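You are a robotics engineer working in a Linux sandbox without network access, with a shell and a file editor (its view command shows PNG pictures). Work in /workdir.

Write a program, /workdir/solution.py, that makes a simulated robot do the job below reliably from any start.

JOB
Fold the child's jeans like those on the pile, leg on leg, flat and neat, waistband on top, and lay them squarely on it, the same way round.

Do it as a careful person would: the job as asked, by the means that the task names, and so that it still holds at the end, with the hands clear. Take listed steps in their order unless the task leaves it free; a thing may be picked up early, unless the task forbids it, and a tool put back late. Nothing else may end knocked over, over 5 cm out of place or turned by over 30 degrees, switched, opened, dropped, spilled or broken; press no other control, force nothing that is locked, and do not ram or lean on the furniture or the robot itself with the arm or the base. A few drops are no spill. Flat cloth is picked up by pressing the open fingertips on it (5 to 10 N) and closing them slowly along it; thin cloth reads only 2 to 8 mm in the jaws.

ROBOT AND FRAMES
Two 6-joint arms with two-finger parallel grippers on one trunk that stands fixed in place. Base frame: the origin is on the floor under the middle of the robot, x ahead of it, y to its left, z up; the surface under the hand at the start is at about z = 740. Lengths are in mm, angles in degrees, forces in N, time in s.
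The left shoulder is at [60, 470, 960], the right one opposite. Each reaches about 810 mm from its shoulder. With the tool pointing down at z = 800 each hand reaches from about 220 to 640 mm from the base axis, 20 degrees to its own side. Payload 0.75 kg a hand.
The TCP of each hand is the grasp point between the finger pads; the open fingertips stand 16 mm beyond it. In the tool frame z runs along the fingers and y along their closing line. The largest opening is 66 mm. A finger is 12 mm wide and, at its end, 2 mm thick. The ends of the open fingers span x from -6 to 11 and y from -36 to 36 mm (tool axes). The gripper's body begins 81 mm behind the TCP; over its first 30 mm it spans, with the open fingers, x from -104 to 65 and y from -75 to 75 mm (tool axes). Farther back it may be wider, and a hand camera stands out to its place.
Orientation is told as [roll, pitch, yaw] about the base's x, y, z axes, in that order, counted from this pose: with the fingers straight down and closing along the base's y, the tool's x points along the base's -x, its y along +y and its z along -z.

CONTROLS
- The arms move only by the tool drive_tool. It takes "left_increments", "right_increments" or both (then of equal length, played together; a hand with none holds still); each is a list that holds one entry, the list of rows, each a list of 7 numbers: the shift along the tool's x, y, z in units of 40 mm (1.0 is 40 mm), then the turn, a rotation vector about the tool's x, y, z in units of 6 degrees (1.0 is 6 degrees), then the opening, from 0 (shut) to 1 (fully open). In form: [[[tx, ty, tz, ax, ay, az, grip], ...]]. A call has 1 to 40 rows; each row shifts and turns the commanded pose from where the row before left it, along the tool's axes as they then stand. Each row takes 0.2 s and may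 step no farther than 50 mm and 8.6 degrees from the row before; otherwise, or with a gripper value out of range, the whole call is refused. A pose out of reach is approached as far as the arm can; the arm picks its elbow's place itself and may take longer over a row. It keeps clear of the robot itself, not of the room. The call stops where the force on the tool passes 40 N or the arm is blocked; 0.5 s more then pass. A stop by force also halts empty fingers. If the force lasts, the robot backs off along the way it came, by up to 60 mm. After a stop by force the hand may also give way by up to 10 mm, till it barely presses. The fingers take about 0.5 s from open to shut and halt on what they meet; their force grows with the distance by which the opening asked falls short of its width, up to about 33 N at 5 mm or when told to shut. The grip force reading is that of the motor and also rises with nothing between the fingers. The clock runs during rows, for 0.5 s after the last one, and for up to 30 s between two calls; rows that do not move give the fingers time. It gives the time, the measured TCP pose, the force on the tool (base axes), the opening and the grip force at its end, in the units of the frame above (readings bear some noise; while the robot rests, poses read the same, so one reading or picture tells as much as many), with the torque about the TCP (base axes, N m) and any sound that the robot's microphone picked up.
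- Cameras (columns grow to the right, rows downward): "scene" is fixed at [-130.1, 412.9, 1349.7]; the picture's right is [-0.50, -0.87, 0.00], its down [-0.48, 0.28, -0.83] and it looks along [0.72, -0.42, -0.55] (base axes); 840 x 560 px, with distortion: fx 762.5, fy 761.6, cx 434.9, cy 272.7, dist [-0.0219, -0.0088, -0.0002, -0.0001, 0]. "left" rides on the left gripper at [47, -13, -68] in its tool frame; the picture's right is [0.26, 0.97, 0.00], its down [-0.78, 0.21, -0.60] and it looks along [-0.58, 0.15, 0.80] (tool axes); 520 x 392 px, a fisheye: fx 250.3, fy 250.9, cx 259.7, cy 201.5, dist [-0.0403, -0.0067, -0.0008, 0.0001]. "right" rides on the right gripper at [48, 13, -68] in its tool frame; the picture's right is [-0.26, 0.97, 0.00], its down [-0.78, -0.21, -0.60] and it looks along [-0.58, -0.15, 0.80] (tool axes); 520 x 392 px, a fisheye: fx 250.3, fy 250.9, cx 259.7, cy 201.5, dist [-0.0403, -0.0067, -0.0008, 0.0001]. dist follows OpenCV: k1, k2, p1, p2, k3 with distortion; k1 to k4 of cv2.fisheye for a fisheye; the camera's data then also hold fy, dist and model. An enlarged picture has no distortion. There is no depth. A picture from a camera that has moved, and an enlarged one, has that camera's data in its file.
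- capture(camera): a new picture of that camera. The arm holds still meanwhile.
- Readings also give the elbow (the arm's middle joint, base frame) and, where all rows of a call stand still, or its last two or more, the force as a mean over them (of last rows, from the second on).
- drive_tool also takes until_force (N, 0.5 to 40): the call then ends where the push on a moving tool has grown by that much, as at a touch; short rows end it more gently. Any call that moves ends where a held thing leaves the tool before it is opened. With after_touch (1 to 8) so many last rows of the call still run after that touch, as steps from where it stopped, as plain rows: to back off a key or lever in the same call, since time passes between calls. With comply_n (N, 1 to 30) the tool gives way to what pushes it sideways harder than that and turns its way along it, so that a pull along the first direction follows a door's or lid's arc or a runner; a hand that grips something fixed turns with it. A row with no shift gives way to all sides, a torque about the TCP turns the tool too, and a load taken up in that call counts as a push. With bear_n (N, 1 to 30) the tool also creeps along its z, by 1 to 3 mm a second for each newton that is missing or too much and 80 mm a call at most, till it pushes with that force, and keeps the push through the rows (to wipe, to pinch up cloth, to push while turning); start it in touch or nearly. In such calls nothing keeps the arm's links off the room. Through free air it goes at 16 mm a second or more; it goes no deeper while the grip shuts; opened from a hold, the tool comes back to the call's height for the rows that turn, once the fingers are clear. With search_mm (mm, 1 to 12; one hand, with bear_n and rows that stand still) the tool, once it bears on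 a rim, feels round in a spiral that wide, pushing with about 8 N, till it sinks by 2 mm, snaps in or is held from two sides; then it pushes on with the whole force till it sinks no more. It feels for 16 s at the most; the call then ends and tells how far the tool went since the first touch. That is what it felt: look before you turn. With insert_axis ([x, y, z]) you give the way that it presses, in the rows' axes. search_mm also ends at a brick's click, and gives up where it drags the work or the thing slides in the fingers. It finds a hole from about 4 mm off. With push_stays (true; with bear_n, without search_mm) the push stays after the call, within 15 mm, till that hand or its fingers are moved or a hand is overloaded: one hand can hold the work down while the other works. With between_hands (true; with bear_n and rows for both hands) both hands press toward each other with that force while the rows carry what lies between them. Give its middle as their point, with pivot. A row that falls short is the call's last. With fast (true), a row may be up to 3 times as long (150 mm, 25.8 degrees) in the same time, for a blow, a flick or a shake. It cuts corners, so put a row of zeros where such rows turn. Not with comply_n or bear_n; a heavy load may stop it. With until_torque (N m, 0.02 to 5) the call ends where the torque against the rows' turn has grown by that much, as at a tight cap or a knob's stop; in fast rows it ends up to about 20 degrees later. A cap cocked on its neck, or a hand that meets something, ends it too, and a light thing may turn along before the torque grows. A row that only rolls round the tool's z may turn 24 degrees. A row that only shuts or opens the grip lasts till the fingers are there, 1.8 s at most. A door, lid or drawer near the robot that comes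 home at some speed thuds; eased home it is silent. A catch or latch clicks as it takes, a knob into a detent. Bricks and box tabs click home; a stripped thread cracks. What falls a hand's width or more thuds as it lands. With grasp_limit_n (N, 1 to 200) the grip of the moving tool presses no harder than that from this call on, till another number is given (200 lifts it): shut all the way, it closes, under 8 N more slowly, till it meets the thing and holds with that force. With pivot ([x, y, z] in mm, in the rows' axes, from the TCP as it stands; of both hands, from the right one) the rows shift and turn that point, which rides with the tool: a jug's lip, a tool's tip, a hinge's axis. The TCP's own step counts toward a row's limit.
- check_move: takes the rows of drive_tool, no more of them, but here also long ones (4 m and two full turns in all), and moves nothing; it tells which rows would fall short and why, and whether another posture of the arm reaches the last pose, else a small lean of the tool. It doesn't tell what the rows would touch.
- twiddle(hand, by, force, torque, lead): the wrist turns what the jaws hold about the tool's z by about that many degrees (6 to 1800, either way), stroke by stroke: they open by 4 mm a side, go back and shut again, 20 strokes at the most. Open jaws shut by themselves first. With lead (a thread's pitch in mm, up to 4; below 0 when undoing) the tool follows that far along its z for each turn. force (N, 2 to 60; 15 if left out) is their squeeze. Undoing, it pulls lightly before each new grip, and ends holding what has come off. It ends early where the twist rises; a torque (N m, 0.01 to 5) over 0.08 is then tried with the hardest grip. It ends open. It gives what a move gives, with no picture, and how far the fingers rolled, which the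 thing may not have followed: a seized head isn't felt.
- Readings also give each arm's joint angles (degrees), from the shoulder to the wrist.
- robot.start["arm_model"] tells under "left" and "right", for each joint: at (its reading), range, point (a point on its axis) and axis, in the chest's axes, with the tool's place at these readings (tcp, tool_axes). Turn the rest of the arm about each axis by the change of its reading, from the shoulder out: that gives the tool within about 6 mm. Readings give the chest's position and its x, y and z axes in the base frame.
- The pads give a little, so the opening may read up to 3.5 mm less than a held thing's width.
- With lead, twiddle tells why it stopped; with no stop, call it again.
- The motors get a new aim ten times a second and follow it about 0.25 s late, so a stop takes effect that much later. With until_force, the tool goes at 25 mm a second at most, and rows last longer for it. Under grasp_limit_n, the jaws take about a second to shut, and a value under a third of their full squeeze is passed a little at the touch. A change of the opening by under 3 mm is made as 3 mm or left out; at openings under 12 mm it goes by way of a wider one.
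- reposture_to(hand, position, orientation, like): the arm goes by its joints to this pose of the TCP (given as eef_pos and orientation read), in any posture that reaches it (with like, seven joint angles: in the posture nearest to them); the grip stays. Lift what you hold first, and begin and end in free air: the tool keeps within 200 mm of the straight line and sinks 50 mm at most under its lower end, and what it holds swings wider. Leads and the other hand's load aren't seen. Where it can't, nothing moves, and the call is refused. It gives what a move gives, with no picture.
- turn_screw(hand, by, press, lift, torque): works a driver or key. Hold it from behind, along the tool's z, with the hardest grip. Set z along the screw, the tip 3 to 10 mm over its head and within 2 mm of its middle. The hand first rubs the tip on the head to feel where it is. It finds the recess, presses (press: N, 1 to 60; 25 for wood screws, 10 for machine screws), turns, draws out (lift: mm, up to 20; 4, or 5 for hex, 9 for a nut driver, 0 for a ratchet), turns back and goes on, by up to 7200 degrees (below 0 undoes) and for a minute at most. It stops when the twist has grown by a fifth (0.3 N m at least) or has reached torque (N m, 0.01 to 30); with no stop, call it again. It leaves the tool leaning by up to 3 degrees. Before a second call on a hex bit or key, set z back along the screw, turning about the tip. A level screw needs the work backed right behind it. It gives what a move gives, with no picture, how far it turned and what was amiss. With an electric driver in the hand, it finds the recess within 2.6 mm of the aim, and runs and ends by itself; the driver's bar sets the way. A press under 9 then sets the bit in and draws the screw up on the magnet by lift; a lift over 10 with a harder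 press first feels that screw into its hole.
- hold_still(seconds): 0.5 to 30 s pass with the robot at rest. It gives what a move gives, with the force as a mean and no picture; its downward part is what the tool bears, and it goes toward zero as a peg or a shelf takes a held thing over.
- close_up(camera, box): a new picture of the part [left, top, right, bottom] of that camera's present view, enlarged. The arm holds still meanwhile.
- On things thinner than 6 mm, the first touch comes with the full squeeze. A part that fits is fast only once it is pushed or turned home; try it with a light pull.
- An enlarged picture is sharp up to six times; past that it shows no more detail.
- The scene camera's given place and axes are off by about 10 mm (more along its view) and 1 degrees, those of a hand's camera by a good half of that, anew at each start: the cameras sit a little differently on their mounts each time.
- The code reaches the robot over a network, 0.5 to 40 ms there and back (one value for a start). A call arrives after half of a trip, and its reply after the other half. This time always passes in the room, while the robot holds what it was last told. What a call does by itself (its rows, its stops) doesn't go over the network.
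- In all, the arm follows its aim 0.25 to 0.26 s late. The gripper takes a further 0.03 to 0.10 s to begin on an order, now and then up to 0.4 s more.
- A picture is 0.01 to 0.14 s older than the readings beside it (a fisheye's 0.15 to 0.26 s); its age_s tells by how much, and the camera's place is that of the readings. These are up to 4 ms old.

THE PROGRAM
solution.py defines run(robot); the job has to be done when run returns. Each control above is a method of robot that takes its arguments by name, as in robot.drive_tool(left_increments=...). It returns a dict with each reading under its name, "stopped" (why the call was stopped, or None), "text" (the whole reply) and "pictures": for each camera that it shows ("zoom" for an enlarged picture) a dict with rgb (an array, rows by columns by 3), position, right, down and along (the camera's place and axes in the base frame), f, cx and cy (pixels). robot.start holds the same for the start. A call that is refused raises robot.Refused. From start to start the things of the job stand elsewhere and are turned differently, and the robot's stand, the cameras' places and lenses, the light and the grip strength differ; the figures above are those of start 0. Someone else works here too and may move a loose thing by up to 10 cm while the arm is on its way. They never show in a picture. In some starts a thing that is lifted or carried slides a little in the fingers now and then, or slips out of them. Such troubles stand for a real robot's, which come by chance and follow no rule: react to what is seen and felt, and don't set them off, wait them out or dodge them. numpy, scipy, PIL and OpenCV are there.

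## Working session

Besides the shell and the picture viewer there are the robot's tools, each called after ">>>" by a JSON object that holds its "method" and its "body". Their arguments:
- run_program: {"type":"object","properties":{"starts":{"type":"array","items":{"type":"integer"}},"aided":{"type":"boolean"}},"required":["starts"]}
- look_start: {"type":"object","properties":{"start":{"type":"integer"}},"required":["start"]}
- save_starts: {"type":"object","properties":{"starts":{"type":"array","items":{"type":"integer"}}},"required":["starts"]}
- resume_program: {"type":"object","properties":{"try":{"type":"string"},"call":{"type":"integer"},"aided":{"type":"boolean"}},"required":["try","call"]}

Start 0 reads:
t: 0.0
left_eef_pos: [340.5, 350.3, 1011.0]
left_orientation: [0.2, 0.5, -0.1]
left_wrist_force: [0.4, 0.5, 0.3]
left_moment: [-0.03, -0.02, -0.02]
left_width: 65.9
left_gripper_force: 0.0
left_joint angles: [23.1, -8.9, 0.0, 109.4, 0.0, 80.1, 22.9]
left_elbow: [70.9, 464.9, 1266.0]
right_eef_pos: [351.2, -41.9, 993.4]
right_orientation: [-0.7, 0.5, 0.1]
right_wrist_force: [-0.3, -1.1, 0.6]
right_moment: [0.02, -0.02, -0.01]
right_width: 65.9
right_gripper_force: 0.1
right_joint angles: [55.8, 35.3, 0.0, 50.4, 0.0, 95.2, 55.7]
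right_elbow: [185.0, -287.0, 1171.0]
chest position: [0.0, -0.0, 960.1]
chest axes: [[1.0, 0.0, 0.0], [0.0, 1.0, 0.0], [0.0, 0.0, 1.0]]
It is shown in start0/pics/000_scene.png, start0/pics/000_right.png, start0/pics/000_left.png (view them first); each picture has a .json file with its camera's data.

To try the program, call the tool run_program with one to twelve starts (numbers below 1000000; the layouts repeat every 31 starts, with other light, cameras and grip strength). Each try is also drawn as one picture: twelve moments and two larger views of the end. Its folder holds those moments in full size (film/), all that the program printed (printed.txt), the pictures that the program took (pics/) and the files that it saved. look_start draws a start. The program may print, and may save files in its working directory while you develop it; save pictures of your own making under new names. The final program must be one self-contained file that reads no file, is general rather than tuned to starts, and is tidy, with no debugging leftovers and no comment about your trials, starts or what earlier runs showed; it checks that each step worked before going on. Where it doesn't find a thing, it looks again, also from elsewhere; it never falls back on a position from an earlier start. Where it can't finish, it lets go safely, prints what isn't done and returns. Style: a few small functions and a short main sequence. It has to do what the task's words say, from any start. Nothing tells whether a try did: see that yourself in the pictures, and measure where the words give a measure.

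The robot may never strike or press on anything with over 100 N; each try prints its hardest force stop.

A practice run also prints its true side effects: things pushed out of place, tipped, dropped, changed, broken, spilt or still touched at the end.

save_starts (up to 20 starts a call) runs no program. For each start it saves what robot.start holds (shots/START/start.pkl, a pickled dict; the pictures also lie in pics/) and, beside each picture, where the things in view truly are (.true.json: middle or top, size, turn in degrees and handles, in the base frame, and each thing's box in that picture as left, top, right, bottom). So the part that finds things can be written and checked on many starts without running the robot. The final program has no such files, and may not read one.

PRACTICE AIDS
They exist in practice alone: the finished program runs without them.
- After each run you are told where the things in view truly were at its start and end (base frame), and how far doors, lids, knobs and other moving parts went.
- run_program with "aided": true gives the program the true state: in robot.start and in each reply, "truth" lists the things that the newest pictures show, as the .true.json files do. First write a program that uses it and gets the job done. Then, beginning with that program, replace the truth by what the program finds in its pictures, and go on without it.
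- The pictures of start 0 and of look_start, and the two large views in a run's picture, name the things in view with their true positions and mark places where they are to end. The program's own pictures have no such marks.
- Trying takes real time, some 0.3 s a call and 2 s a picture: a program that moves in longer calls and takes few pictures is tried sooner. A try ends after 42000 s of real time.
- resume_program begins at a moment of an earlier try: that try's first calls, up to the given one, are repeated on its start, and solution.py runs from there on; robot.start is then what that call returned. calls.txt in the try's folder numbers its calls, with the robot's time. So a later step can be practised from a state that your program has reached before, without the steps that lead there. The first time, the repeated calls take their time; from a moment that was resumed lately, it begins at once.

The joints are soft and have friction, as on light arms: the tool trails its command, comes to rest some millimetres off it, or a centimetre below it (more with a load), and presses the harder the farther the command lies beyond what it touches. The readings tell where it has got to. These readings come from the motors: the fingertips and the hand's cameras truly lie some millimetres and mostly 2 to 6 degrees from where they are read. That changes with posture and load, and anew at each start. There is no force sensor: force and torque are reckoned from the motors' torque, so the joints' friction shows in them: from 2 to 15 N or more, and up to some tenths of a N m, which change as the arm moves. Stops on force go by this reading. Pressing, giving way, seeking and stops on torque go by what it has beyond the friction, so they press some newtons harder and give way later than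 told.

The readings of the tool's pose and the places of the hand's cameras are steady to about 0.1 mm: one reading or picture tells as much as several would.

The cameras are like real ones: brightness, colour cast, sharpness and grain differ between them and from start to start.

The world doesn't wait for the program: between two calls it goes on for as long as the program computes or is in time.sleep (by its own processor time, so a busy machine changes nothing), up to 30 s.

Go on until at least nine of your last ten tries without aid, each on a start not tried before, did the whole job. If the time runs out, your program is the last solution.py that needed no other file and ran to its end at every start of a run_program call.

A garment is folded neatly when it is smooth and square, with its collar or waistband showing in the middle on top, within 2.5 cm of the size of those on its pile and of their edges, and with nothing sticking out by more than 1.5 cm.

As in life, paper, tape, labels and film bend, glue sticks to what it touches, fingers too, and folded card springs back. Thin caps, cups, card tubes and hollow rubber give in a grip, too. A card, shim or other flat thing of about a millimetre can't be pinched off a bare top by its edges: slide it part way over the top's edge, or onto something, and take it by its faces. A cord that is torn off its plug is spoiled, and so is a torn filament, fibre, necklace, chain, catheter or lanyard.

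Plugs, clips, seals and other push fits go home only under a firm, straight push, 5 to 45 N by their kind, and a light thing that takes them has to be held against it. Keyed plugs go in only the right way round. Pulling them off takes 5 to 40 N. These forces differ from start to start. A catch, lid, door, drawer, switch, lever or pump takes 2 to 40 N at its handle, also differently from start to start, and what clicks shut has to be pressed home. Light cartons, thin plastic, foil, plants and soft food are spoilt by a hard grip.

```bash
cd /workdir; ls -laR . | head -50; cat start0/pics/*.json; nproc; free -g; python3 -c "import cv2, scipy, numpy; print(cv2.__version__, scipy.__version__, numpy.__version__)"
```

```text
.:
total 16
drwxr-xr-x  4 agent agent 4096 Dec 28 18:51 .
drwxr-xr-x 22 root  root  4096 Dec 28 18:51 ..
drwxr-xr-x  2 agent agent 4096 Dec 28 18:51 pics
drwxr-xr-x  3 agent agent 4096 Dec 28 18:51 start0

./pics:
total 8
drwxr-xr-x 2 agent agent 4096 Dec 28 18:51 .
drwxr-xr-x 4 agent agent 4096 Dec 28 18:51 ..

./start0:
total 12
drwxr-xr-x 3 agent agent 4096 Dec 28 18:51 .
drwxr-xr-x 4 agent agent 4096 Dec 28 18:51 ..
drwxr-xr-x 2 agent agent 4096 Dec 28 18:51 pics

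./start0/pics:
total 1100
drwxr-xr-x 2 agent agent   4096 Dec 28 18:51 .
drwxr-xr-x 3 agent agent   4096 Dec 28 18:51 ..
-rw-r--r-- 1 agent agent    271 Jan  1  1970 000_left.json
-rw-r--r-- 1 agent agent 240526 Jan  1  1970 000_left.png
-rw-r--r-- 1 agent agent    275 Jan  1  1970 000_right.json
-rw-r--r-- 1 agent agent 243988 Jan  1  1970 000_right.png
-rw-r--r-- 1 agent agent    279 Jan  1  1970 000_scene.json
-rw-r--r-- 1 agent agent 616820 Jan  1  1970 000_scene.png
{"position": [293.9, 337.4, 1080.4], "right": [-0.2545, 0.967, 0.0048], "down": [0.7812, 0.2027, 0.5905], "along": [0.5701, 0.154, -0.807], "f": 250.3, "cx": 259.7, "cy": 201.5, "fy": 250.9, "dist": [-0.0403, -0.0067, -0.0008, 0.0001], "model": "fisheye", "age_s": 0.244}{"position": [304.1, -28.2, 1062.1], "right": [0.2547, 0.9669, -0.0155], "down": [0.7808, -0.1962, 0.5931], "along": [0.5704, -0.1631, -0.805], "f": 250.3, "cx": 259.7, "cy": 201.5, "fy": 250.9, "dist": [-0.0403, -0.0067, -0.0008, 0.0001], "model": "fisheye", "age_s": 0.254}{"position": [-130.1, 412.9, 1349.7], "right": [-0.5011, -0.8654, 0.0], "down": [-0.4765, 0.2759, -0.8348], "along": [0.7224, -0.4183, -0.5506], "f": 762.5, "cx": 434.9, "cy": 272.7, "fy": 761.6, "dist": [-0.0219, -0.0088, -0.0002, -0.0001, 0], "model": "radial", "age_s": 0.064}2
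               total        used        free      shared  buff/cache   available
Mem:               3           0           3           0           0           3
Swap:              0           0           0
4.12.0 1.16.1 2.3.5
```

View /workdir/start0/pics/000_scene.png

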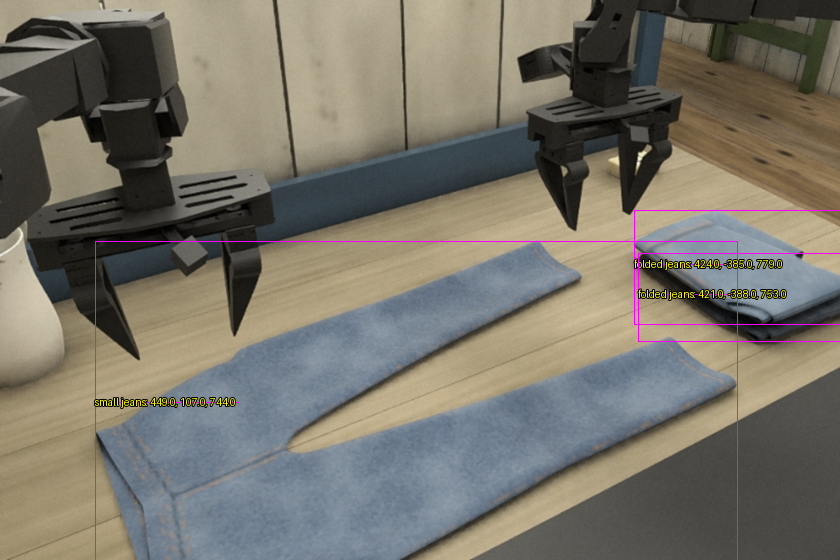

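View /workdir/start0/pics/000_left.png

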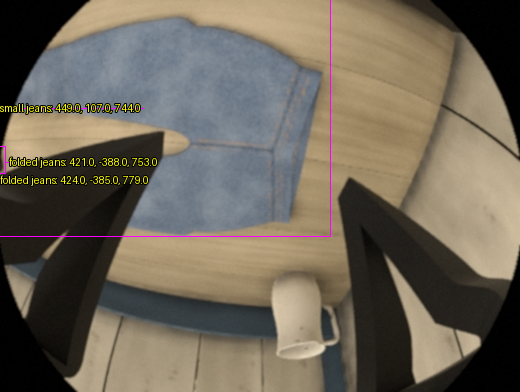

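View /workdir/start0/pics/000_right.png

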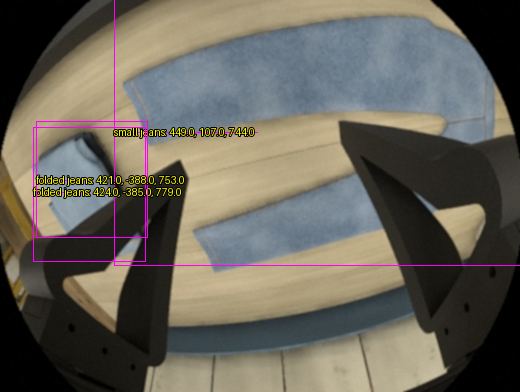

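>>> {"method": "save_starts", "body": {"starts": [0,1,2,3,4,5,6,7,8,9,10,11,12,13,14,15]}}

```text
shots/0: start.pkl, pics/000_scene.true.json, pics/000_right.true.json, pics/000_left.true.json
shots/1: start.pkl, pics/000_scene.true.json, pics/000_right.true.json, pics/000_left.true.json
shots/2: start.pkl, pics/000_scene.true.json, pics/000_right.true.json, pics/000_left.true.json
shots/3: start.pkl, pics/000_scene.true.json, pics/000_right.true.json, pics/000_left.true.json
shots/4: start.pkl, pics/000_scene.true.json, pics/000_right.true.json, pics/000_left.true.json
shots/5: start.pkl, pics/000_scene.true.json, pics/000_right.true.json, pics/000_left.true.json
shots/6: start.pkl, pics/000_scene.true.json, pics/000_right.true.json, pics/000_left.true.json
shots/7: start.pkl, pics/000_scene.true.json, pics/000_right.true.json, pics/000_left.true.json
shots/8: start.pkl, pics/000_scene.true.json, pics/000_right.true.json, pics/000_left.true.json
shots/9: start.pkl, pics/000_scene.true.json, pics/000_right.true.json, pics/000_left.true.json
shots/10: start.pkl, pics/000_scene.true.json, pics/000_right.true.json, pics/000_left.true.json
shots/11: start.pkl, pics/000_scene.true.json, pics/000_right.true.json, pics/000_left.true.json
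shots/12: start.pkl, pics/000_scene.true.json, pics/000_right.true.json, pics/000_left.true.json
shots/13: start.pkl, pics/000_scene.true.json, pics/000_right.true.json, pics/000_left.true.json
shots/14: start.pkl, pics/000_scene.true.json, pics/000_right.true.json, pics/000_left.true.json
shots/15: start.pkl, pics/000_scene.true.json, pics/000_right.true.json, pics/000_left.true.json
```

>>> {"method": "look_start", "body": {"start": 1}}

```text
t: 0.0
left_eef_pos: [378.1, 269.7, 1024.6]
left_orientation: [0.3, 0.4, -0.2]
left_wrist_force: [0.3, -0.1, -0.3]
left_moment: [0.0, 0.0, -0.02]
left_width: 66.0
left_gripper_force: 0.0
left_joint angles: [32.2, 3.8, 0.0, 92.1, 0.0, 84.7, 32.0]
left_elbow: [127.0, 427.9, 1254.9]
right_eef_pos: [342.6, -88.7, 969.6]
right_orientation: [-0.6, 0.4, 0.0]
right_wrist_force: [0.7, 0.5, 0.3]
right_moment: [0.01, -0.03, 0.01]
right_width: 66.0
right_gripper_force: 0.1
right_joint angles: [53.5, 24.8, 0.0, 72.5, 0.0, 83.5, 53.4]
right_elbow: [167.0, -326.0, 1207.0]
chest position: [-0.1, -0.1, 960.2]
chest axes: [[1.0, -0.0002, 0.0], [0.0002, 1.0, 0.0], [0.0, 0.0, 1.0]]
pictures: runs/002_start1/pics/000_scene.png, runs/002_start1/pics/000_right.png, runs/002_start1/pics/000_left.png
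```

>>> {"method": "save_starts", "body": {"starts": [16,17,18,19,20,21,22,23,24,25,26,27,28,29,30]}}

```text
shots/16: start.pkl, pics/000_scene.true.json, pics/000_right.true.json, pics/000_left.true.json
shots/17: start.pkl, pics/000_scene.true.json, pics/000_right.true.json, pics/000_left.true.json
shots/18: start.pkl, pics/000_scene.true.json, pics/000_right.true.json, pics/000_left.true.json
shots/19: start.pkl, pics/000_scene.true.json, pics/000_right.true.json, pics/000_left.true.json
shots/20: start.pkl, pics/000_scene.true.json, pics/000_right.true.json, pics/000_left.true.json
shots/21: start.pkl, pics/000_scene.true.json, pics/000_right.true.json, pics/000_left.true.json
shots/22: start.pkl, pics/000_scene.true.json, pics/000_right.true.json, pics/000_left.true.json
shots/23: start.pkl, pics/000_scene.true.json, pics/000_right.true.json, pics/000_left.true.json
shots/24: start.pkl, pics/000_scene.true.json, pics/000_right.true.json, pics/000_left.true.json
shots/25: start.pkl, pics/000_scene.true.json, pics/000_right.true.json, pics/000_left.true.json
shots/26: start.pkl, pics/000_scene.true.json, pics/000_right.true.json, pics/000_left.true.json
shots/27: start.pkl, pics/000_scene.true.json, pics/000_right.true.json, pics/000_left.true.json
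shots/28: start.pkl, pics/000_scene.true.json, pics/000_right.true.json, pics/000_left.true.json
shots/29: start.pkl, pics/000_scene.true.json, pics/000_right.true.json, pics/000_left.true.json
shots/30: start.pkl, pics/000_scene.true.json, pics/000_right.true.json, pics/000_left.true.json
```

```bash
cd /workdir; ls shots/0 shots/0/pics; cat shots/0/pics/000_scene.true.json; echo; python3 -c "
import pickle
s=pickle.load(open('shots/0/start.pkl','rb'))
for k,v in s.items():
    if k=='pictures':
        for c,p in v.items(): print(c,{a:(b if a!='rgb' else b.shape) for a,b in p.items()})
    else: print(k,':',v)
"
```

```text
shots/0:
pics
start.pkl

shots/0/pics:
000_left.json
000_left.png
000_left.true.json
000_right.json
000_right.png
000_right.true.json
000_scene.json
000_scene.png
000_scene.true.json
{"time_s": 0.0, "things": [{"name": "small jeans", "centre": [449.0, 107.0, 744.0], "corners": [[645.0, -207.0, 749.0], [568.0, 435.0, 748.0], [317.0, 428.0, 751.0], [270.0, -217.0, 749.0]], "top_z": 759.0, "own_corners": [[270.0, -217.0, 749.0], [645.0, -207.0, 749.0], [568.0, 435.0, 748.0], [317.0, 428.0, 751.0]], "lies_open": 1.0, "neck": [440.0, 432.0, 742.0], "box": [95, 241, 737, 567]}, {"name": "folded jeans", "centre": [424.0, -385.0, 779.0], "size": [186.0, 241.0, 26.0], "yaw": -90.0, "tilt": 0, "foot_top_z": [766.0, 792.0], "box": [634, 210, 853, 324]}, {"name": "folded jeans", "centre": [421.0, -388.0, 753.0], "size": [186.0, 241.0, 26.0], "yaw": -93.0, "tilt": 0, "foot_top_z": [738.0, 767.0], "box": [638, 253, 854, 341]}]}
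stopped : None
text : t: 0.0
left_eef_pos: [340.5, 350.3, 1011.0]
left_orientation: [0.2, 0.5, -0.1]
left_wrist_force: [0.4, 0.5, 0.3]
left_moment: [-0.03, -0.02, -0.02]
left_width: 65.9
left_gripper_force: 0.0
left_joint angles: [23.1, -8.9, 0.0, 109.4, 0.0, 80.1, 22.9]
left_elbow: [70.9, 464.9, 1266.0]
right_eef_pos: [351.2, -41.9, 993.4]
right_orientation: [-0.7, 0.5, 0.1]
right_wrist_force: [-0.3, -1.1, 0.6]
right_moment: [0.02, -0.02, -0.01]
right_width: 65.9
right_gripper_force: 0.1
right_joint angles: [55.8, 35.3, 0.0, 50.4, 0.0, 95.2, 55.7]
right_elbow: [185.0, -287.0, 1171.0]
chest position: [0.0, -0.0, 960.1]
chest axes: [[1.0, 0.0, 0.0], [0.0, 1.0, 0.0], [0.0, 0.0, 1.0]]
t : 0.0
left_eef_pos : [340.5, 350.3, 1011.0]
left_orientation : [0.2, 0.5, -0.1]
left_wrist_force : [0.4, 0.5, 0.3]
left_moment : [-0.03, -0.02, -0.02]
left_width : 65.9
left_gripper_force : 0.0
left_joint angles : [23.1, -8.9, 0.0, 109.4, 0.0, 80.1, 22.9]
left_elbow : [70.9, 464.9, 1266.0]
right_eef_pos : [351.2, -41.9, 993.4]
right_orientation : [-0.7, 0.5, 0.1]
right_wrist_force : [-0.3, -1.1, 0.6]
right_moment : [0.02, -0.02, -0.01]
right_width : 65.9
right_gripper_force : 0.1
right_joint angles : [55.8, 35.3, 0.0, 50.4, 0.0, 95.2, 55.7]
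right_elbow : [185.0, -287.0, 1171.0]
chest position : [0.0, -0.0, 960.1]
chest axes : [[1.0, 0.0, 0.0], [0.0, 1.0, 0.0], [0.0, 0.0, 1.0]]
scene {'position': array([-130.1,  412.9, 1349.7]), 'right': array([-0.5011, -0.8654,  0.    ]), 'down': array([-0.4765,  0.2759, -0.8348]), 'along': array([ 0.7224, -0.4183, -0.5506]), 'f': 762.5, 'cx': 434.9, 'cy': 272.7, 'fy': 761.6, 'dist': array([-0.0219, -0.0088, -0.0002, -0.0001,  0.    ]), 'model': 'radial', 'age_s': 0.064, 'rgb': (560, 840, 3)}
right {'position': array([ 304.1,  -28.2, 1062.1]), 'right': array([ 0.2547,  0.9669, -0.0155]), 'down': array([ 0.7808, -0.1962,  0.5931]), 'along': array([ 0.5704, -0.1631, -0.805 ]), 'f': 250.3, 'cx': 259.7, 'cy': 201.5, 'fy': 250.9, 'dist': array([-0.0403, -0.0067, -0.0008,  0.0001]), 'model': 'fisheye', 'age_s': 0.254, 'rgb': (392, 520, 3)}
left {'position': array([ 293.9,  337.4, 1080.4]), 'right': array([-0.2545,  0.967 ,  0.0048]), 'down': array([0.7812, 0.2027, 0.5905]), 'along': array([ 0.5701,  0.154 , -0.807 ]), 'f': 250.3, 'cx': 259.7, 'cy': 201.5, 'fy': 250.9, 'dist': array([-0.0403, -0.0067, -0.0008,  0.0001]), 'model': 'fisheye', 'age_s': 0.244, 'rgb': (392, 520, 3)}
arm_model : {'left': {'at': [23.07, -8.9, 0.0, 109.42, 0.02, 80.07, 22.94], 'range': [[-175.0, 175.0], [-104.0, 70.0], [0.0, 0.0], [2.0, 178.0], [-175.0, 175.0], [-105.0, 126.0], [-175.0, 175.0]], 'point': [[60.0, 470.0, -48.0], [60.0, 470.0, 0.0], [60.0, 470.0, 0.0], [71.4, 465.1, 305.6], [252.3, 388.1, 269.1], [342.8, 349.5, 250.8], [341.8, 349.9, 146.1]], 'axis': [[0.0, 0.0, -1.0], [0.3919, 0.92, 0.0], [0.0, 0.0, 0.0], [0.3919, 0.92, 0.0], [-0.9045, 0.3853, 0.1826], [0.3919, 0.92, -0.0004], [0.0097, -0.0037, 0.9999]], 'slides': [False, False, False, False, False, False, False], 'tcp': [340.9, 350.3, 51.1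], 'tool_axes': [[-1.0, 0.0014, 0.0089], [0.0015, 1.0, 0.0037], [-0.0089, 0.0037, -1.0]]}, 'right': {'at': [55.78, 35.27, 0.0, 50.39, 0.02, 95.25, 55.66], 'range': [[-175.0, 175.0], [-104.0, 70.0], [0.0, 0.0], [2.0, 178.0], [-175.0, 175.0], [-105.0, 126.0], [-175.0, 175.0]], 'point': [[60.0, -470.0, -48.1], [60.0, -470.0, 0.0], [60.0, -470.0, 0.0], [184.8, -286.6, 210.5], [296.9, -121.7, 225.7], [353.0, -39.2, 233.2], [352.1, -40.6, 128.5]], 'axis': [[0.0, 0.0, 1.0], [-0.8268, 0.5624, 0.0], [0.0, 0.0, 0.0], [-0.8268, 0.5624, 0.0], [0.5608, 0.8245, 0.0756], [-0.8269, 0.5624, 0.0003], [-0.0091, -0.013, -0.9999]], 'slides': [False, False, False, False, False, False, False], 'tcp': [351.3, -41.8, 33.5], 'tool_axes': [[-1.0, -0.0012, 0.0084], [-0.0013, 0.9999, -0.013], [-0.0083, -0.013, -0.9999]]}}
```

```bash
cd /workdir; mkdir -p view; cat > tools_sheet.py <<'E'
import pickle,json,numpy as np,cv2
for cam,cols,sc in (('scene',4,0.55),):
  for part in range(2):
    ims=[]
    for i in range(part*16,min(31,part*16+16)):
        s=pickle.load(open(f'shots/{i}/start.pkl','rb'))
        im=cv2.resize(s['pictures'][cam]['rgb'][...,::-1].copy(),None,fx=sc,fy=sc,interpolation=cv2.INTER_AREA)
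        cv2.putText(im,str(i),(5,25),0,0.9,(0,255,255),2); ims.append(im)
    while len(ims)%cols: ims.append(ims[0]*0)
    cv2.imwrite(f'view/{cam}{part}.png',np.vstack([np.hstack(ims[r:r+cols]) for r in range(0,len(ims),cols)]))
for i in range(31):
    T={}
    for c in ('scene','left','right'):
        for t in json.load(open(f'shots/{i}/pics/000_{c}.true.json'))['things']:
            T[(t['name'],tuple(t['centre']))]=t
    s=pickle.load(open(f'shots/{i}/start.pkl','rb'))
    print(i,s['left_eef_pos'],s['right_eef_pos'],s['pictures']['scene']['position'])
    for t in T.values():
        if 'own_corners' in t: print('   ',t['name'],t['centre'],t['own_corners'],t['top_z'])
        else: print('   ',t['name'],t['centre'],t.get('size'),t.get('yaw'),t.get('foot_top_z'))
E
python3 tools_sheet.py
```

```text
0 [340.5, 350.3, 1011.0] [351.2, -41.9, 993.4] [-130.1  412.9 1349.7]
    small jeans [449.0, 107.0, 744.0] [[270.0, -217.0, 749.0], [645.0, -207.0, 749.0], [568.0, 435.0, 748.0], [317.0, 428.0, 751.0]] 759.0
    folded jeans [424.0, -385.0, 779.0] [186.0, 241.0, 26.0] -90.0 [766.0, 792.0]
    folded jeans [421.0, -388.0, 753.0] [186.0, 241.0, 26.0] -93.0 [738.0, 767.0]
1 [378.1, 269.7, 1024.6] [342.6, -88.7, 969.6] [ 860.6  263.4 1314.5]
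    small jeans [474.0, 106.0, 744.0] [[275.0, -206.0, 749.0], [650.0, -220.0, 749.0], [613.0, 426.0, 748.0], [362.0, 434.0, 751.0]] 759.0
    folded jeans [611.0, -384.0, 779.0] [186.0, 241.0, 26.0] -115.0 [766.0, 792.0]
2 [319.7, 389.3, 1013.6] [288.5, 25.9, 990.2] [ 583.2  574.9 1387.6]
    small jeans [417.0, 137.0, 744.0] [[223.0, -179.0, 749.0], [598.0, -186.0, 749.0], [551.0, 459.0, 748.0], [299.0, 463.0, 751.0]] 759.0
3 [310.4, 325.4, 1013.5] [289.0, -0.9, 947.4] [-212.3  377.1 1269.3]
    small jeans [441.0, 149.0, 744.0] [[307.0, -196.0, 749.0], [677.0, -137.0, 749.0], [516.0, 490.0, 748.0], [268.0, 449.0, 751.0]] 759.0
    folded jeans [396.0, -327.0, 779.0] [186.0, 241.0, 26.0] -87.0 [766.0, 792.0]
    folded jeans [389.0, -330.0, 753.0] [186.0, 241.0, 26.0] -89.0 [738.0, 767.0]
4 [350.9, 310.0, 1047.6] [353.5, -13.9, 992.4] [ 612.5 -350.9 1245.8]
    small jeans [447.0, 169.0, 744.0] [[230.0, -132.0, 749.0], [604.0, -166.0, 749.0], [603.0, 480.0, 748.0], [353.0, 503.0, 751.0]] 759.0
    folded jeans [432.0, -312.0, 779.0] [186.0, 241.0, 26.0] -63.0 [766.0, 792.0]
    folded jeans [427.0, -321.0, 753.0] [186.0, 241.0, 26.0] -66.0 [738.0, 767.0]
5 [400.4, 391.4, 977.4] [352.1, -38.3, 1006.3] [ 937.2 -364.8 1506.6]
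    small jeans [412.0, 120.0, 744.0] [[216.0, -194.0, 749.0], [591.0, -204.0, 749.0], [548.0, 441.0, 748.0], [297.0, 447.0, 751.0]] 759.0
    pitcher [753.0, 510.0, 825.0] [151.0, 105.0, 170.0] -99.0 [740.0, 910.0]
    folded jeans [465.0, -382.0, 779.0] [186.0, 241.0, 26.0] -114.0 [766.0, 792.0]
    folded jeans [458.0, -388.0, 753.0] [186.0, 241.0, 26.0] -116.0 [738.0, 767.0]
6 [439.1, 412.3, 1058.6] [289.2, -22.7, 1057.1] [ 795.2  106.3 1444.5]
    small jeans [382.0, 108.0, 744.0] [[207.0, -218.0, 749.0], [582.0, -204.0, 749.0], [497.0, 437.0, 748.0], [246.0, 427.0, 751.0]] 759.0
    pitcher [703.0, 510.0, 825.0] [151.0, 105.0, 170.0] -99.0 [740.0, 910.0]
    folded jeans [412.0, -351.0, 779.0] [186.0, 241.0, 26.0] -79.0 [766.0, 792.0]
7 [446.8, 389.4, 1005.6] [353.6, -18.1, 1008.9] [ 705.1  267.9 1487. ]
    small jeans [413.0, 95.0, 744.0] [[283.0, -252.0, 749.0], [653.0, -188.0, 749.0], [484.0, 437.0, 748.0], [236.0, 393.0, 751.0]] 759.0
    pitcher [753.0, 510.0, 825.0] [151.0, 105.0, 170.0] -99.0 [740.0, 910.0]
    folded jeans [403.0, -388.0, 779.0] [186.0, 241.0, 26.0] -63.0 [766.0, 792.0]
8 [341.4, 388.2, 980.0] [289.7, -7.5, 1056.1] [-190.1  352.6 1401.5]
    small jeans [400.0, 178.0, 744.0] [[253.0, -162.0, 749.0], [626.0, -116.0, 749.0], [487.0, 516.0, 748.0], [238.0, 484.0, 751.0]] 759.0
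    folded jeans [351.0, -308.0, 779.0] [186.0, 241.0, 26.0] -78.0 [766.0, 792.0]
    pitcher [703.0, 560.0, 825.0] [151.0, 105.0, 170.0] -99.0 [740.0, 910.0]
    folded jeans [343.0, -316.0, 753.0] [186.0, 241.0, 26.0] -81.0 [738.0, 767.0]
9 [424.5, 331.7, 1017.2] [285.4, -50.5, 1046.2] [ 681.1   96.6 1479.3]
    small jeans [418.0, 76.0, 745.0] [[245.0, -251.0, 749.0], [618.0, -236.0, 749.0], [532.0, 404.0, 748.0], [282.0, 394.0, 751.0]] 762.0
    pitcher [753.0, 510.0, 825.0] [151.0, 105.0, 170.0] -99.0 [740.0, 910.0]
    folded jeans [400.0, -358.0, 779.0] [186.0, 241.0, 26.0] -110.0 [766.0, 792.0]
    folded jeans [394.0, -365.0, 753.0] [186.0, 241.0, 26.0] -112.0 [738.0, 767.0]
10 [373.0, 442.0, 994.9] [289.8, -12.1, 1045.1] [ 687.6  409.8 1491.9]
    small jeans [461.0, 131.0, 744.0] [[303.0, -204.0, 749.0], [677.0, -171.0, 749.0], [559.0, 466.0, 748.0], [309.0, 443.0, 751.0]] 759.0
11 [406.6, 327.0, 996.3] [284.5, -58.8, 1060.4] [ 851.6   49.  1427.4]
    small jeans [516.0, 76.0, 744.0] [[307.0, -230.0, 749.0], [681.0, -255.0, 749.0], [665.0, 391.0, 748.0], [414.0, 408.0, 751.0]] 759.0
12 [343.8, 303.3, 1008.9] [346.7, -72.2, 997.9] [ 795.1   10.5 1322.7]
    small jeans [408.0, 134.0, 744.0] [[180.0, -159.0, 749.0], [553.0, -207.0, 749.0], [576.0, 439.0, 748.0], [327.0, 471.0, 751.0]] 759.0
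    folded jeans [478.0, -403.0, 779.0] [186.0, 241.0, 26.0] -68.0 [766.0, 792.0]
    folded jeans [473.0, -412.0, 753.0] [186.0, 241.0, 26.0] -71.0 [738.0, 767.0]
13 [395.9, 249.8, 1006.4] [352.4, -29.5, 991.1] [ 730.1  381.8 1395.4]
    small jeans [499.0, 120.0, 744.0] [[321.0, -205.0, 749.0], [697.0, -193.0, 749.0], [616.0, 448.0, 748.0], [365.0, 440.0, 751.0]] 759.0
14 [352.5, 225.4, 1069.7] [284.5, -55.9, 1070.3] [ 801.1   62.9 1431.4]
    small jeans [505.0, 129.0, 744.0] [[341.0, -203.0, 749.0], [715.0, -176.0, 749.0], [609.0, 462.0, 748.0], [358.0, 443.0, 751.0]] 759.0
15 [401.9, 320.3, 1070.8] [282.8, -63.7, 1043.8] [ 877.8   61.5 1426.4]
    small jeans [555.0, 94.0, 744.0] [[332.0, -202.0, 749.0], [705.0, -245.0, 749.0], [718.0, 402.0, 748.0], [468.0, 430.0, 751.0]] 759.0
16 [404.8, 368.0, 1010.1] [352.0, -39.1, 1014.1] [ 799.   171.5 1378.1]
    small jeans [410.0, 99.0, 744.0] [[281.0, -248.0, 749.0], [651.0, -183.0, 749.0], [480.0, 441.0, 748.0], [232.0, 396.0, 751.0]] 759.0
    folded jeans [479.0, -337.0, 779.0] [186.0, 241.0, 26.0] -91.0 [766.0, 792.0]
    pitcher [753.0, 510.0, 825.0] [151.0, 105.0, 170.0] -99.0 [740.0, 910.0]
    folded jeans [476.0, -341.0, 753.0] [186.0, 241.0, 26.0] -94.0 [738.0, 767.0]
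17 [342.1, 241.0, 1047.6] [351.9, -39.9, 1028.7] [ 790.7  414.9 1258.3]
    small jeans [452.0, 111.0, 744.0] [[264.0, -208.0, 749.0], [639.0, -209.0, 749.0], [580.0, 435.0, 748.0], [329.0, 435.0, 751.0]] 759.0
18 [307.8, 318.0, 1057.3] [289.5, -3.2, 990.9] [ -69.1  425.9 1397.6]
    small jeans [414.0, 101.0, 744.0] [[188.0, -193.0, 749.0], [560.0, -239.0, 749.0], [580.0, 407.0, 748.0], [331.0, 438.0, 751.0]] 759.0
19 [352.3, 326.7, 998.6] [287.2, -40.5, 1052.7] [ 709.1  474.  1316.8]
    small jeans [439.0, 87.0, 744.0] [[245.0, -228.0, 749.0], [620.0, -236.0, 749.0], [573.0, 409.0, 748.0], [322.0, 413.0, 751.0]] 759.0
20 [338.4, 292.2, 1071.1] [288.6, 13.5, 947.3] [ 861.1  487.2 1722.2]
    small jeans [489.0, 148.0, 744.0] [[332.0, -187.0, 749.0], [706.0, -153.0, 749.0], [586.0, 483.0, 748.0], [336.0, 459.0, 751.0]] 759.0
    folded jeans [458.0, -351.0, 779.0] [186.0, 241.0, 26.0] -78.0 [766.0, 792.0]
21 [368.0, 369.1, 1017.3] [289.2, -10.9, 947.4] [ 793.   310.4 1314.7]
    small jeans [406.0, 180.0, 744.0] [[226.0, -144.0, 749.0], [601.0, -135.0, 749.0], [526.0, 507.0, 748.0], [275.0, 501.0, 751.0]] 759.0
    folded jeans [365.0, -355.0, 779.0] [186.0, 241.0, 26.0] -83.0 [766.0, 792.0]
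    folded jeans [356.0, -360.0, 753.0] [186.0, 241.0, 26.0] -86.0 [738.0, 767.0]
    pitcher [703.0, 560.0, 825.0] [151.0, 105.0, 170.0] -99.0 [740.0, 910.0]
22 [357.5, 302.6, 1052.0] [347.1, -70.8, 999.3] [ 736.8  123.2 1418.3]
    small jeans [417.0, 104.0, 744.0] [[255.0, -229.0, 749.0], [629.0, -200.0, 749.0], [519.0, 438.0, 748.0], [268.0, 417.0, 751.0]] 759.0
    folded jeans [505.0, -383.0, 779.0] [186.0, 241.0, 26.0] -106.0 [766.0, 792.0]
    folded jeans [500.0, -391.0, 753.0] [186.0, 241.0, 26.0] -109.0 [738.0, 767.0]
23 [363.7, 357.6, 1065.4] [289.8, -5.6, 999.6] [ 766.2  369.3 1342. ]
    small jeans [377.0, 112.0, 744.0] [[205.0, -216.0, 749.0], [580.0, -198.0, 749.0], [489.0, 442.0, 748.0], [238.0, 430.0, 751.0]] 759.0
    pitcher [703.0, 510.0, 825.0] [151.0, 105.0, 170.0] -99.0 [740.0, 910.0]
24 [381.0, 302.3, 987.3] [287.9, -36.3, 1064.0] [ 748.6  450.4 1320.8]
    small jeans [449.0, 132.0, 744.0] [[218.0, -158.0, 749.0], [590.0, -210.0, 749.0], [620.0, 436.0, 748.0], [371.0, 470.0, 751.0]] 759.0
25 [387.3, 275.4, 1067.3] [290.1, -0.8, 1057.8] [-161.   486.8 1281.4]
    small jeans [374.0, 75.0, 744.0] [[212.0, -258.0, 749.0], [586.0, -229.0, 749.0], [476.0, 408.0, 748.0], [226.0, 388.0, 751.0]] 759.0
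26 [418.6, 402.5, 1009.2] [350.0, -52.6, 1029.7] [ 628.7  453.9 1479. ]
    small jeans [371.0, 66.0, 745.0] [[186.0, -254.0, 749.0], [556.0, -254.0, 750.0], [498.0, 390.0, 748.0], [247.0, 389.0, 751.0]] 767.0
    pitcher [703.0, 510.0, 825.0] [151.0, 105.0, 170.0] -99.0 [740.0, 910.0]
    folded jeans [378.0, -348.0, 780.0] [186.0, 241.0, 26.0] -74.0 [766.0, 794.0]
    folded jeans [371.0, -357.0, 753.0] [186.0, 241.0, 26.0] -77.0 [738.0, 767.0]
27 [346.6, 322.2, 1072.0] [288.9, -27.6, 1065.3] [ 752.3 -121.1 1323.3]
    small jeans [404.0, 141.0, 744.0] [[184.0, -157.0, 749.0], [558.0, -196.0, 749.0], [564.0, 451.0, 748.0], [314.0, 476.0, 751.0]] 759.0
28 [450.7, 391.4, 1054.5] [288.1, -27.1, 947.9] [ 815.9  430.5 1366.7]
    small jeans [376.0, 95.0, 744.0] [[193.0, -227.0, 749.0], [568.0, -222.0, 749.0], [499.0, 421.0, 748.0], [248.0, 417.0, 751.0]] 759.0
    folded jeans [440.0, -350.0, 779.0] [186.0, 241.0, 26.0] -83.0 [766.0, 792.0]
    pitcher [753.0, 510.0, 825.0] [151.0, 105.0, 170.0] -99.0 [740.0, 910.0]
    folded jeans [432.0, -355.0, 753.0] [186.0, 241.0, 26.0] -85.0 [738.0, 767.0]
29 [391.1, 364.9, 1043.3] [349.2, -56.3, 1003.9] [ 657.1  518.4 1403.5]
    small jeans [459.0, 99.0, 744.0] [[297.0, -234.0, 749.0], [671.0, -205.0, 749.0], [561.0, 432.0, 748.0], [311.0, 412.0, 751.0]] 759.0
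    folded jeans [377.0, -412.0, 779.0] [186.0, 241.0, 26.0] -91.0 [766.0, 792.0]
    folded jeans [374.0, -416.0, 753.0] [186.0, 241.0, 26.0] -94.0 [738.0, 767.0]
30 [392.3, 283.4, 1062.0] [353.2, -15.4, 995.1] [ 750.3  294.2 1370.5]
    small jeans [418.0, 81.0, 744.0] [[217.0, -230.0, 749.0], [592.0, -246.0, 749.0], [559.0, 400.0, 748.0], [308.0, 410.0, 751.0]] 759.0
    folded jeans [455.0, -378.0, 779.0] [186.0, 241.0, 26.0] -62.0 [766.0, 792.0]
```

View /workdir/view/scene0.png

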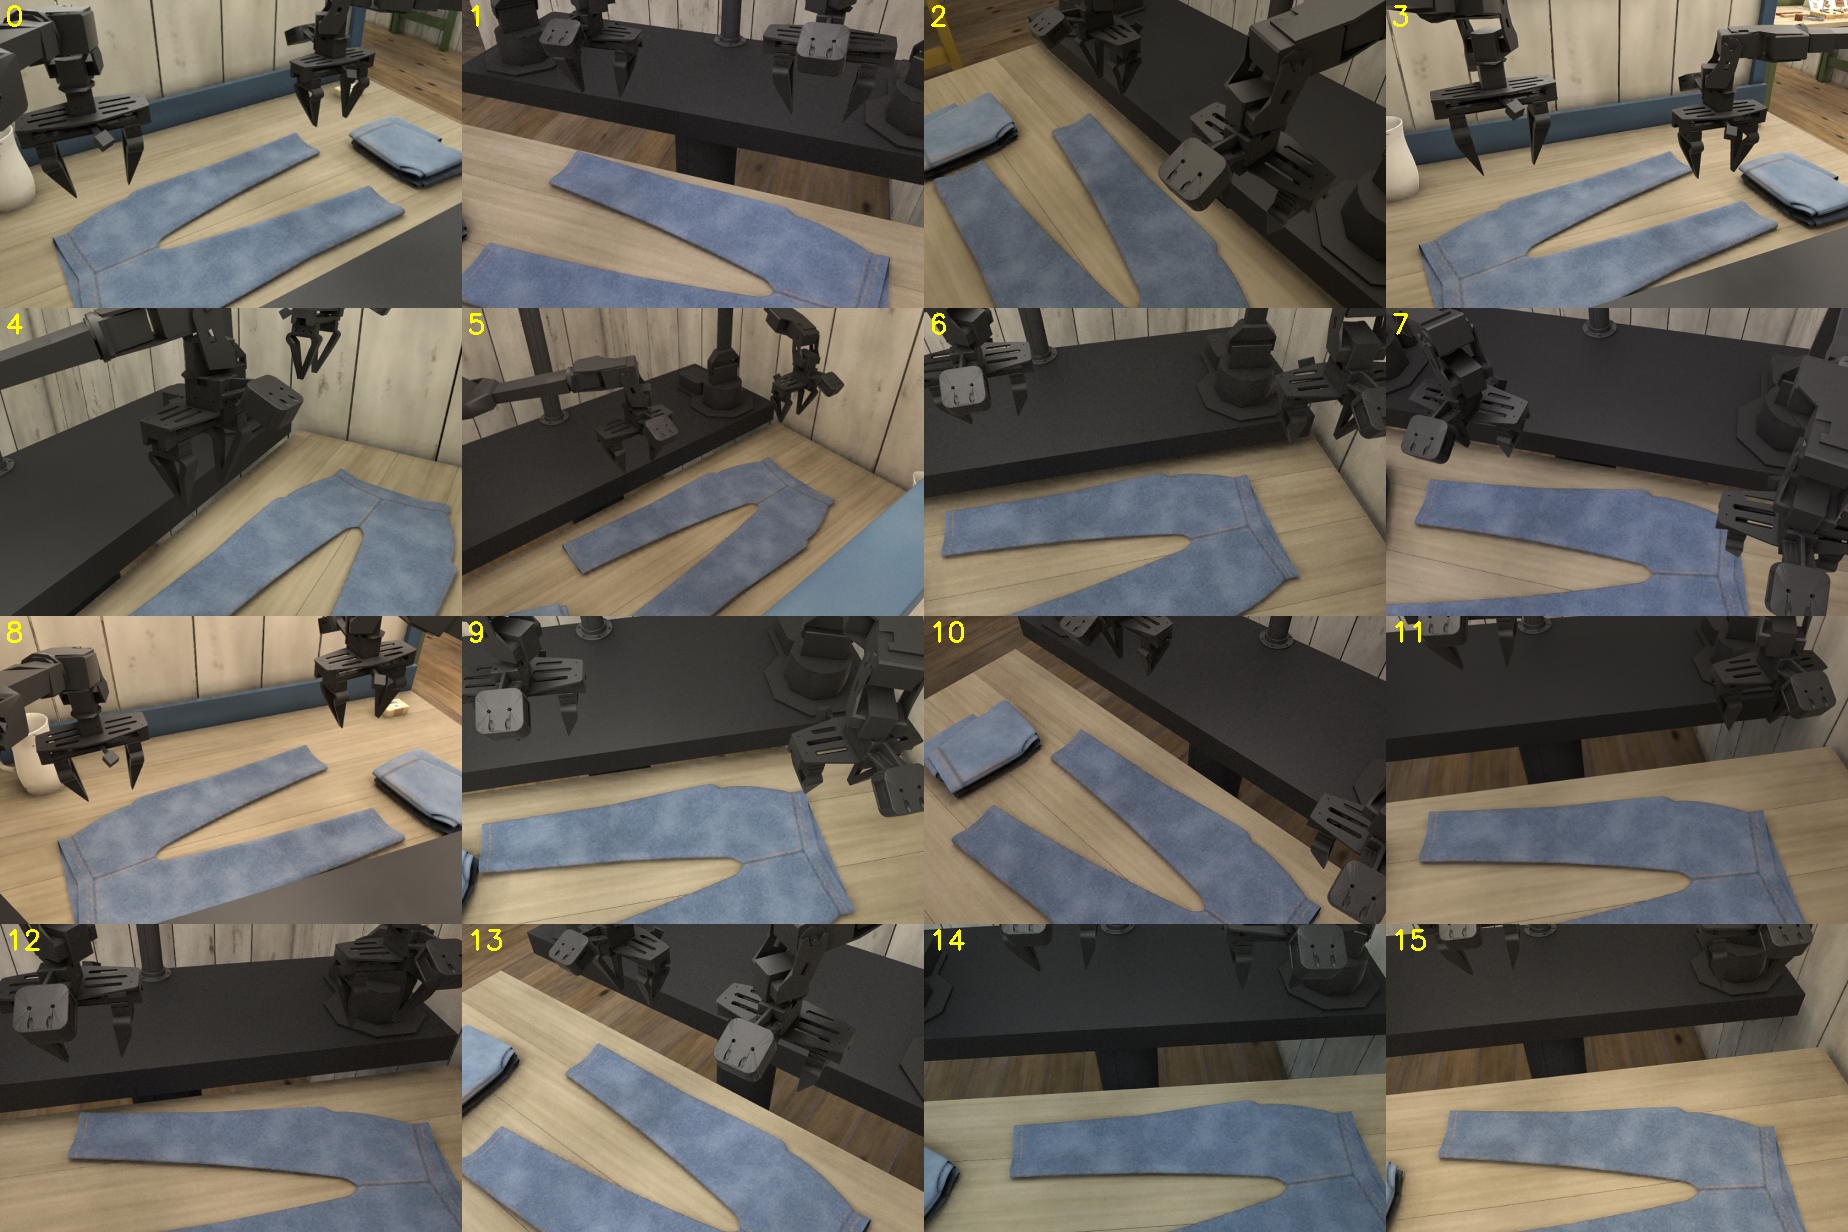

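View /workdir/view/scene1.png

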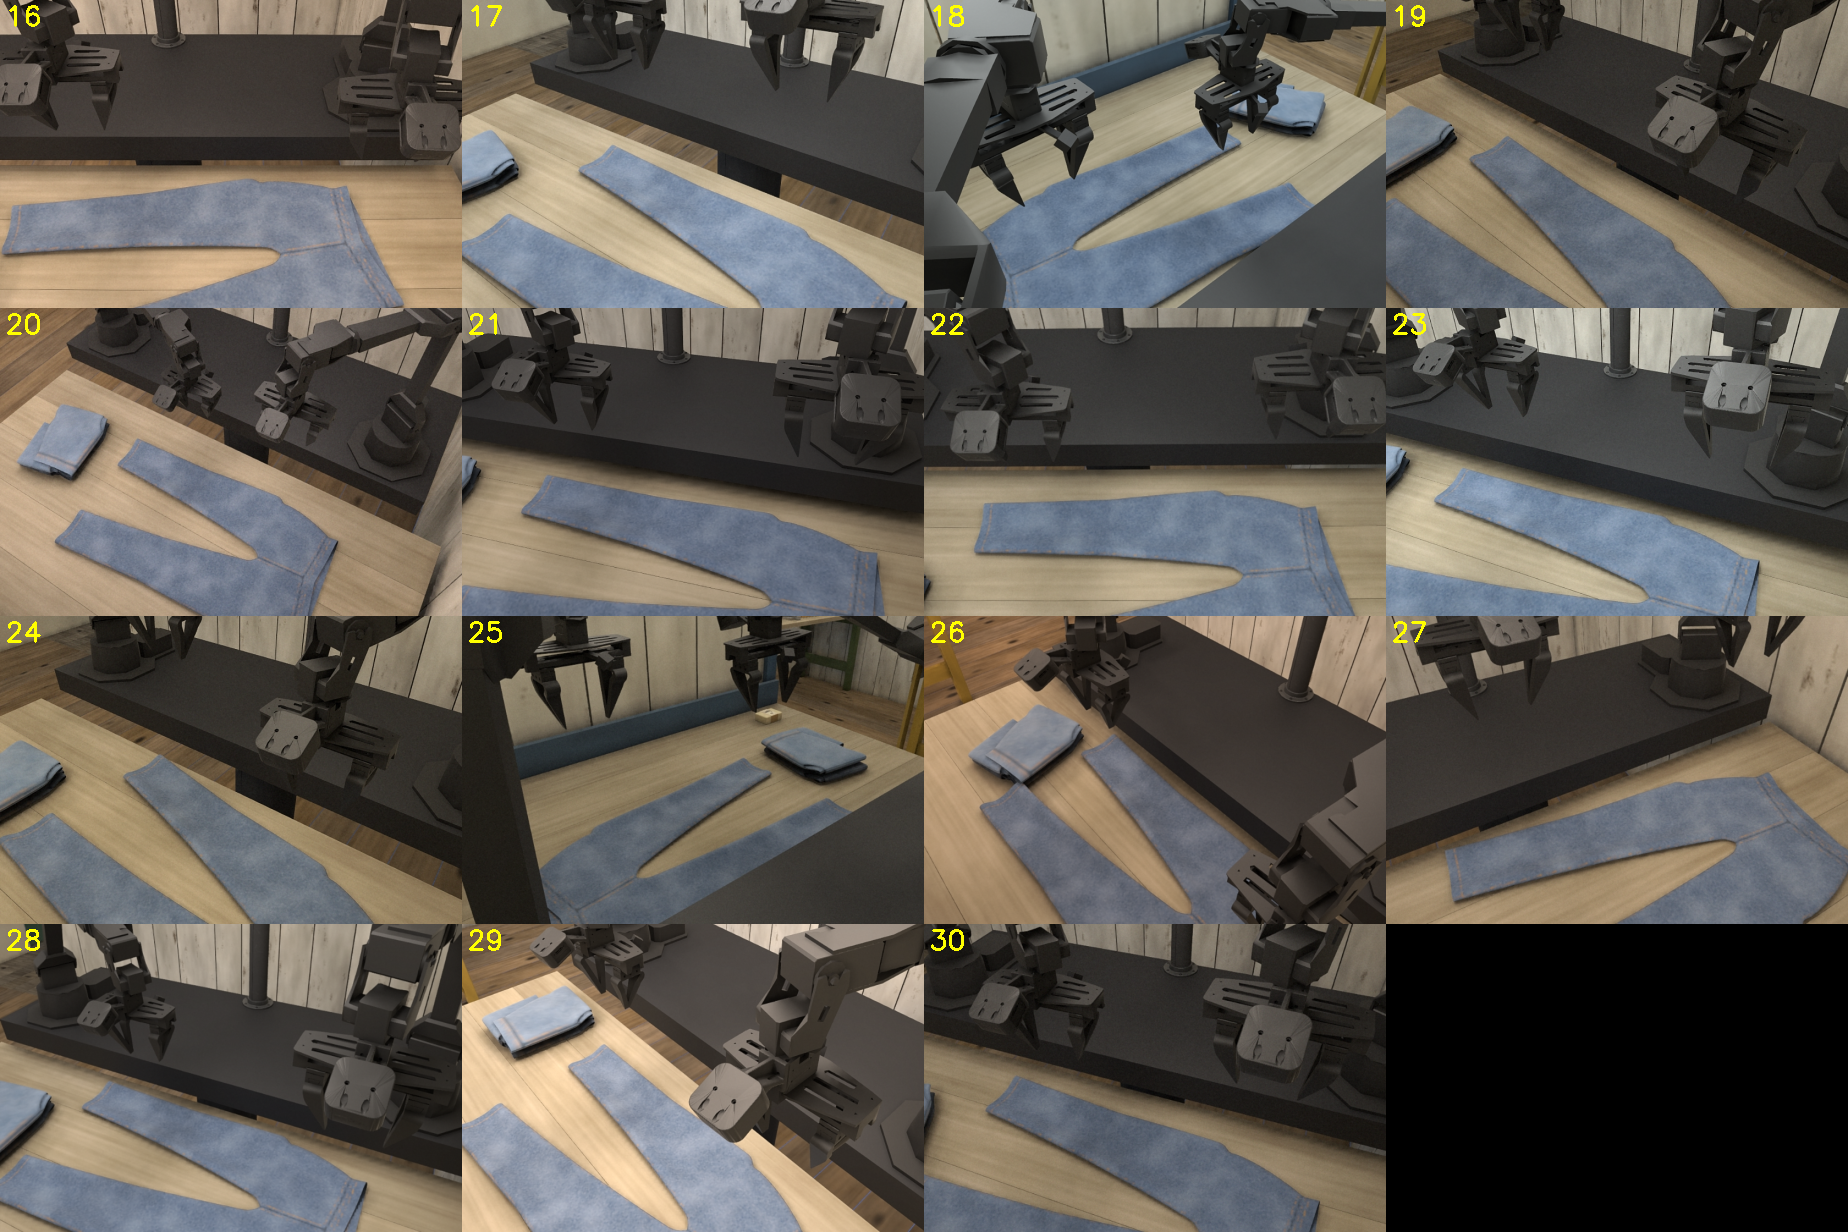

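```bash
cd /workdir; python3 -c "
import pickle,cv2,numpy as np
out=[]
for i,b in ((20,(10,150,230,330)),(10,(0,130,220,340)),(26,(70,140,310,330)),(29,(20,90,260,270)),(0,(610,190,840,360)),(25,(600,170,840,330))):
    im=pickle.load(open(f'shots/{i}/start.pkl','rb'))['pictures']['scene']['rgb'][b[1]:b[3],b[0]:b[2],::-1]
    out.append(cv2.resize(im,(640,520),interpolation=cv2.INTER_CUBIC))
cv2.imwrite('view/a.png',np.vstack([np.hstack(out[:3]),np.hstack(out[3:])]))
"
```

```text
(no output)
```

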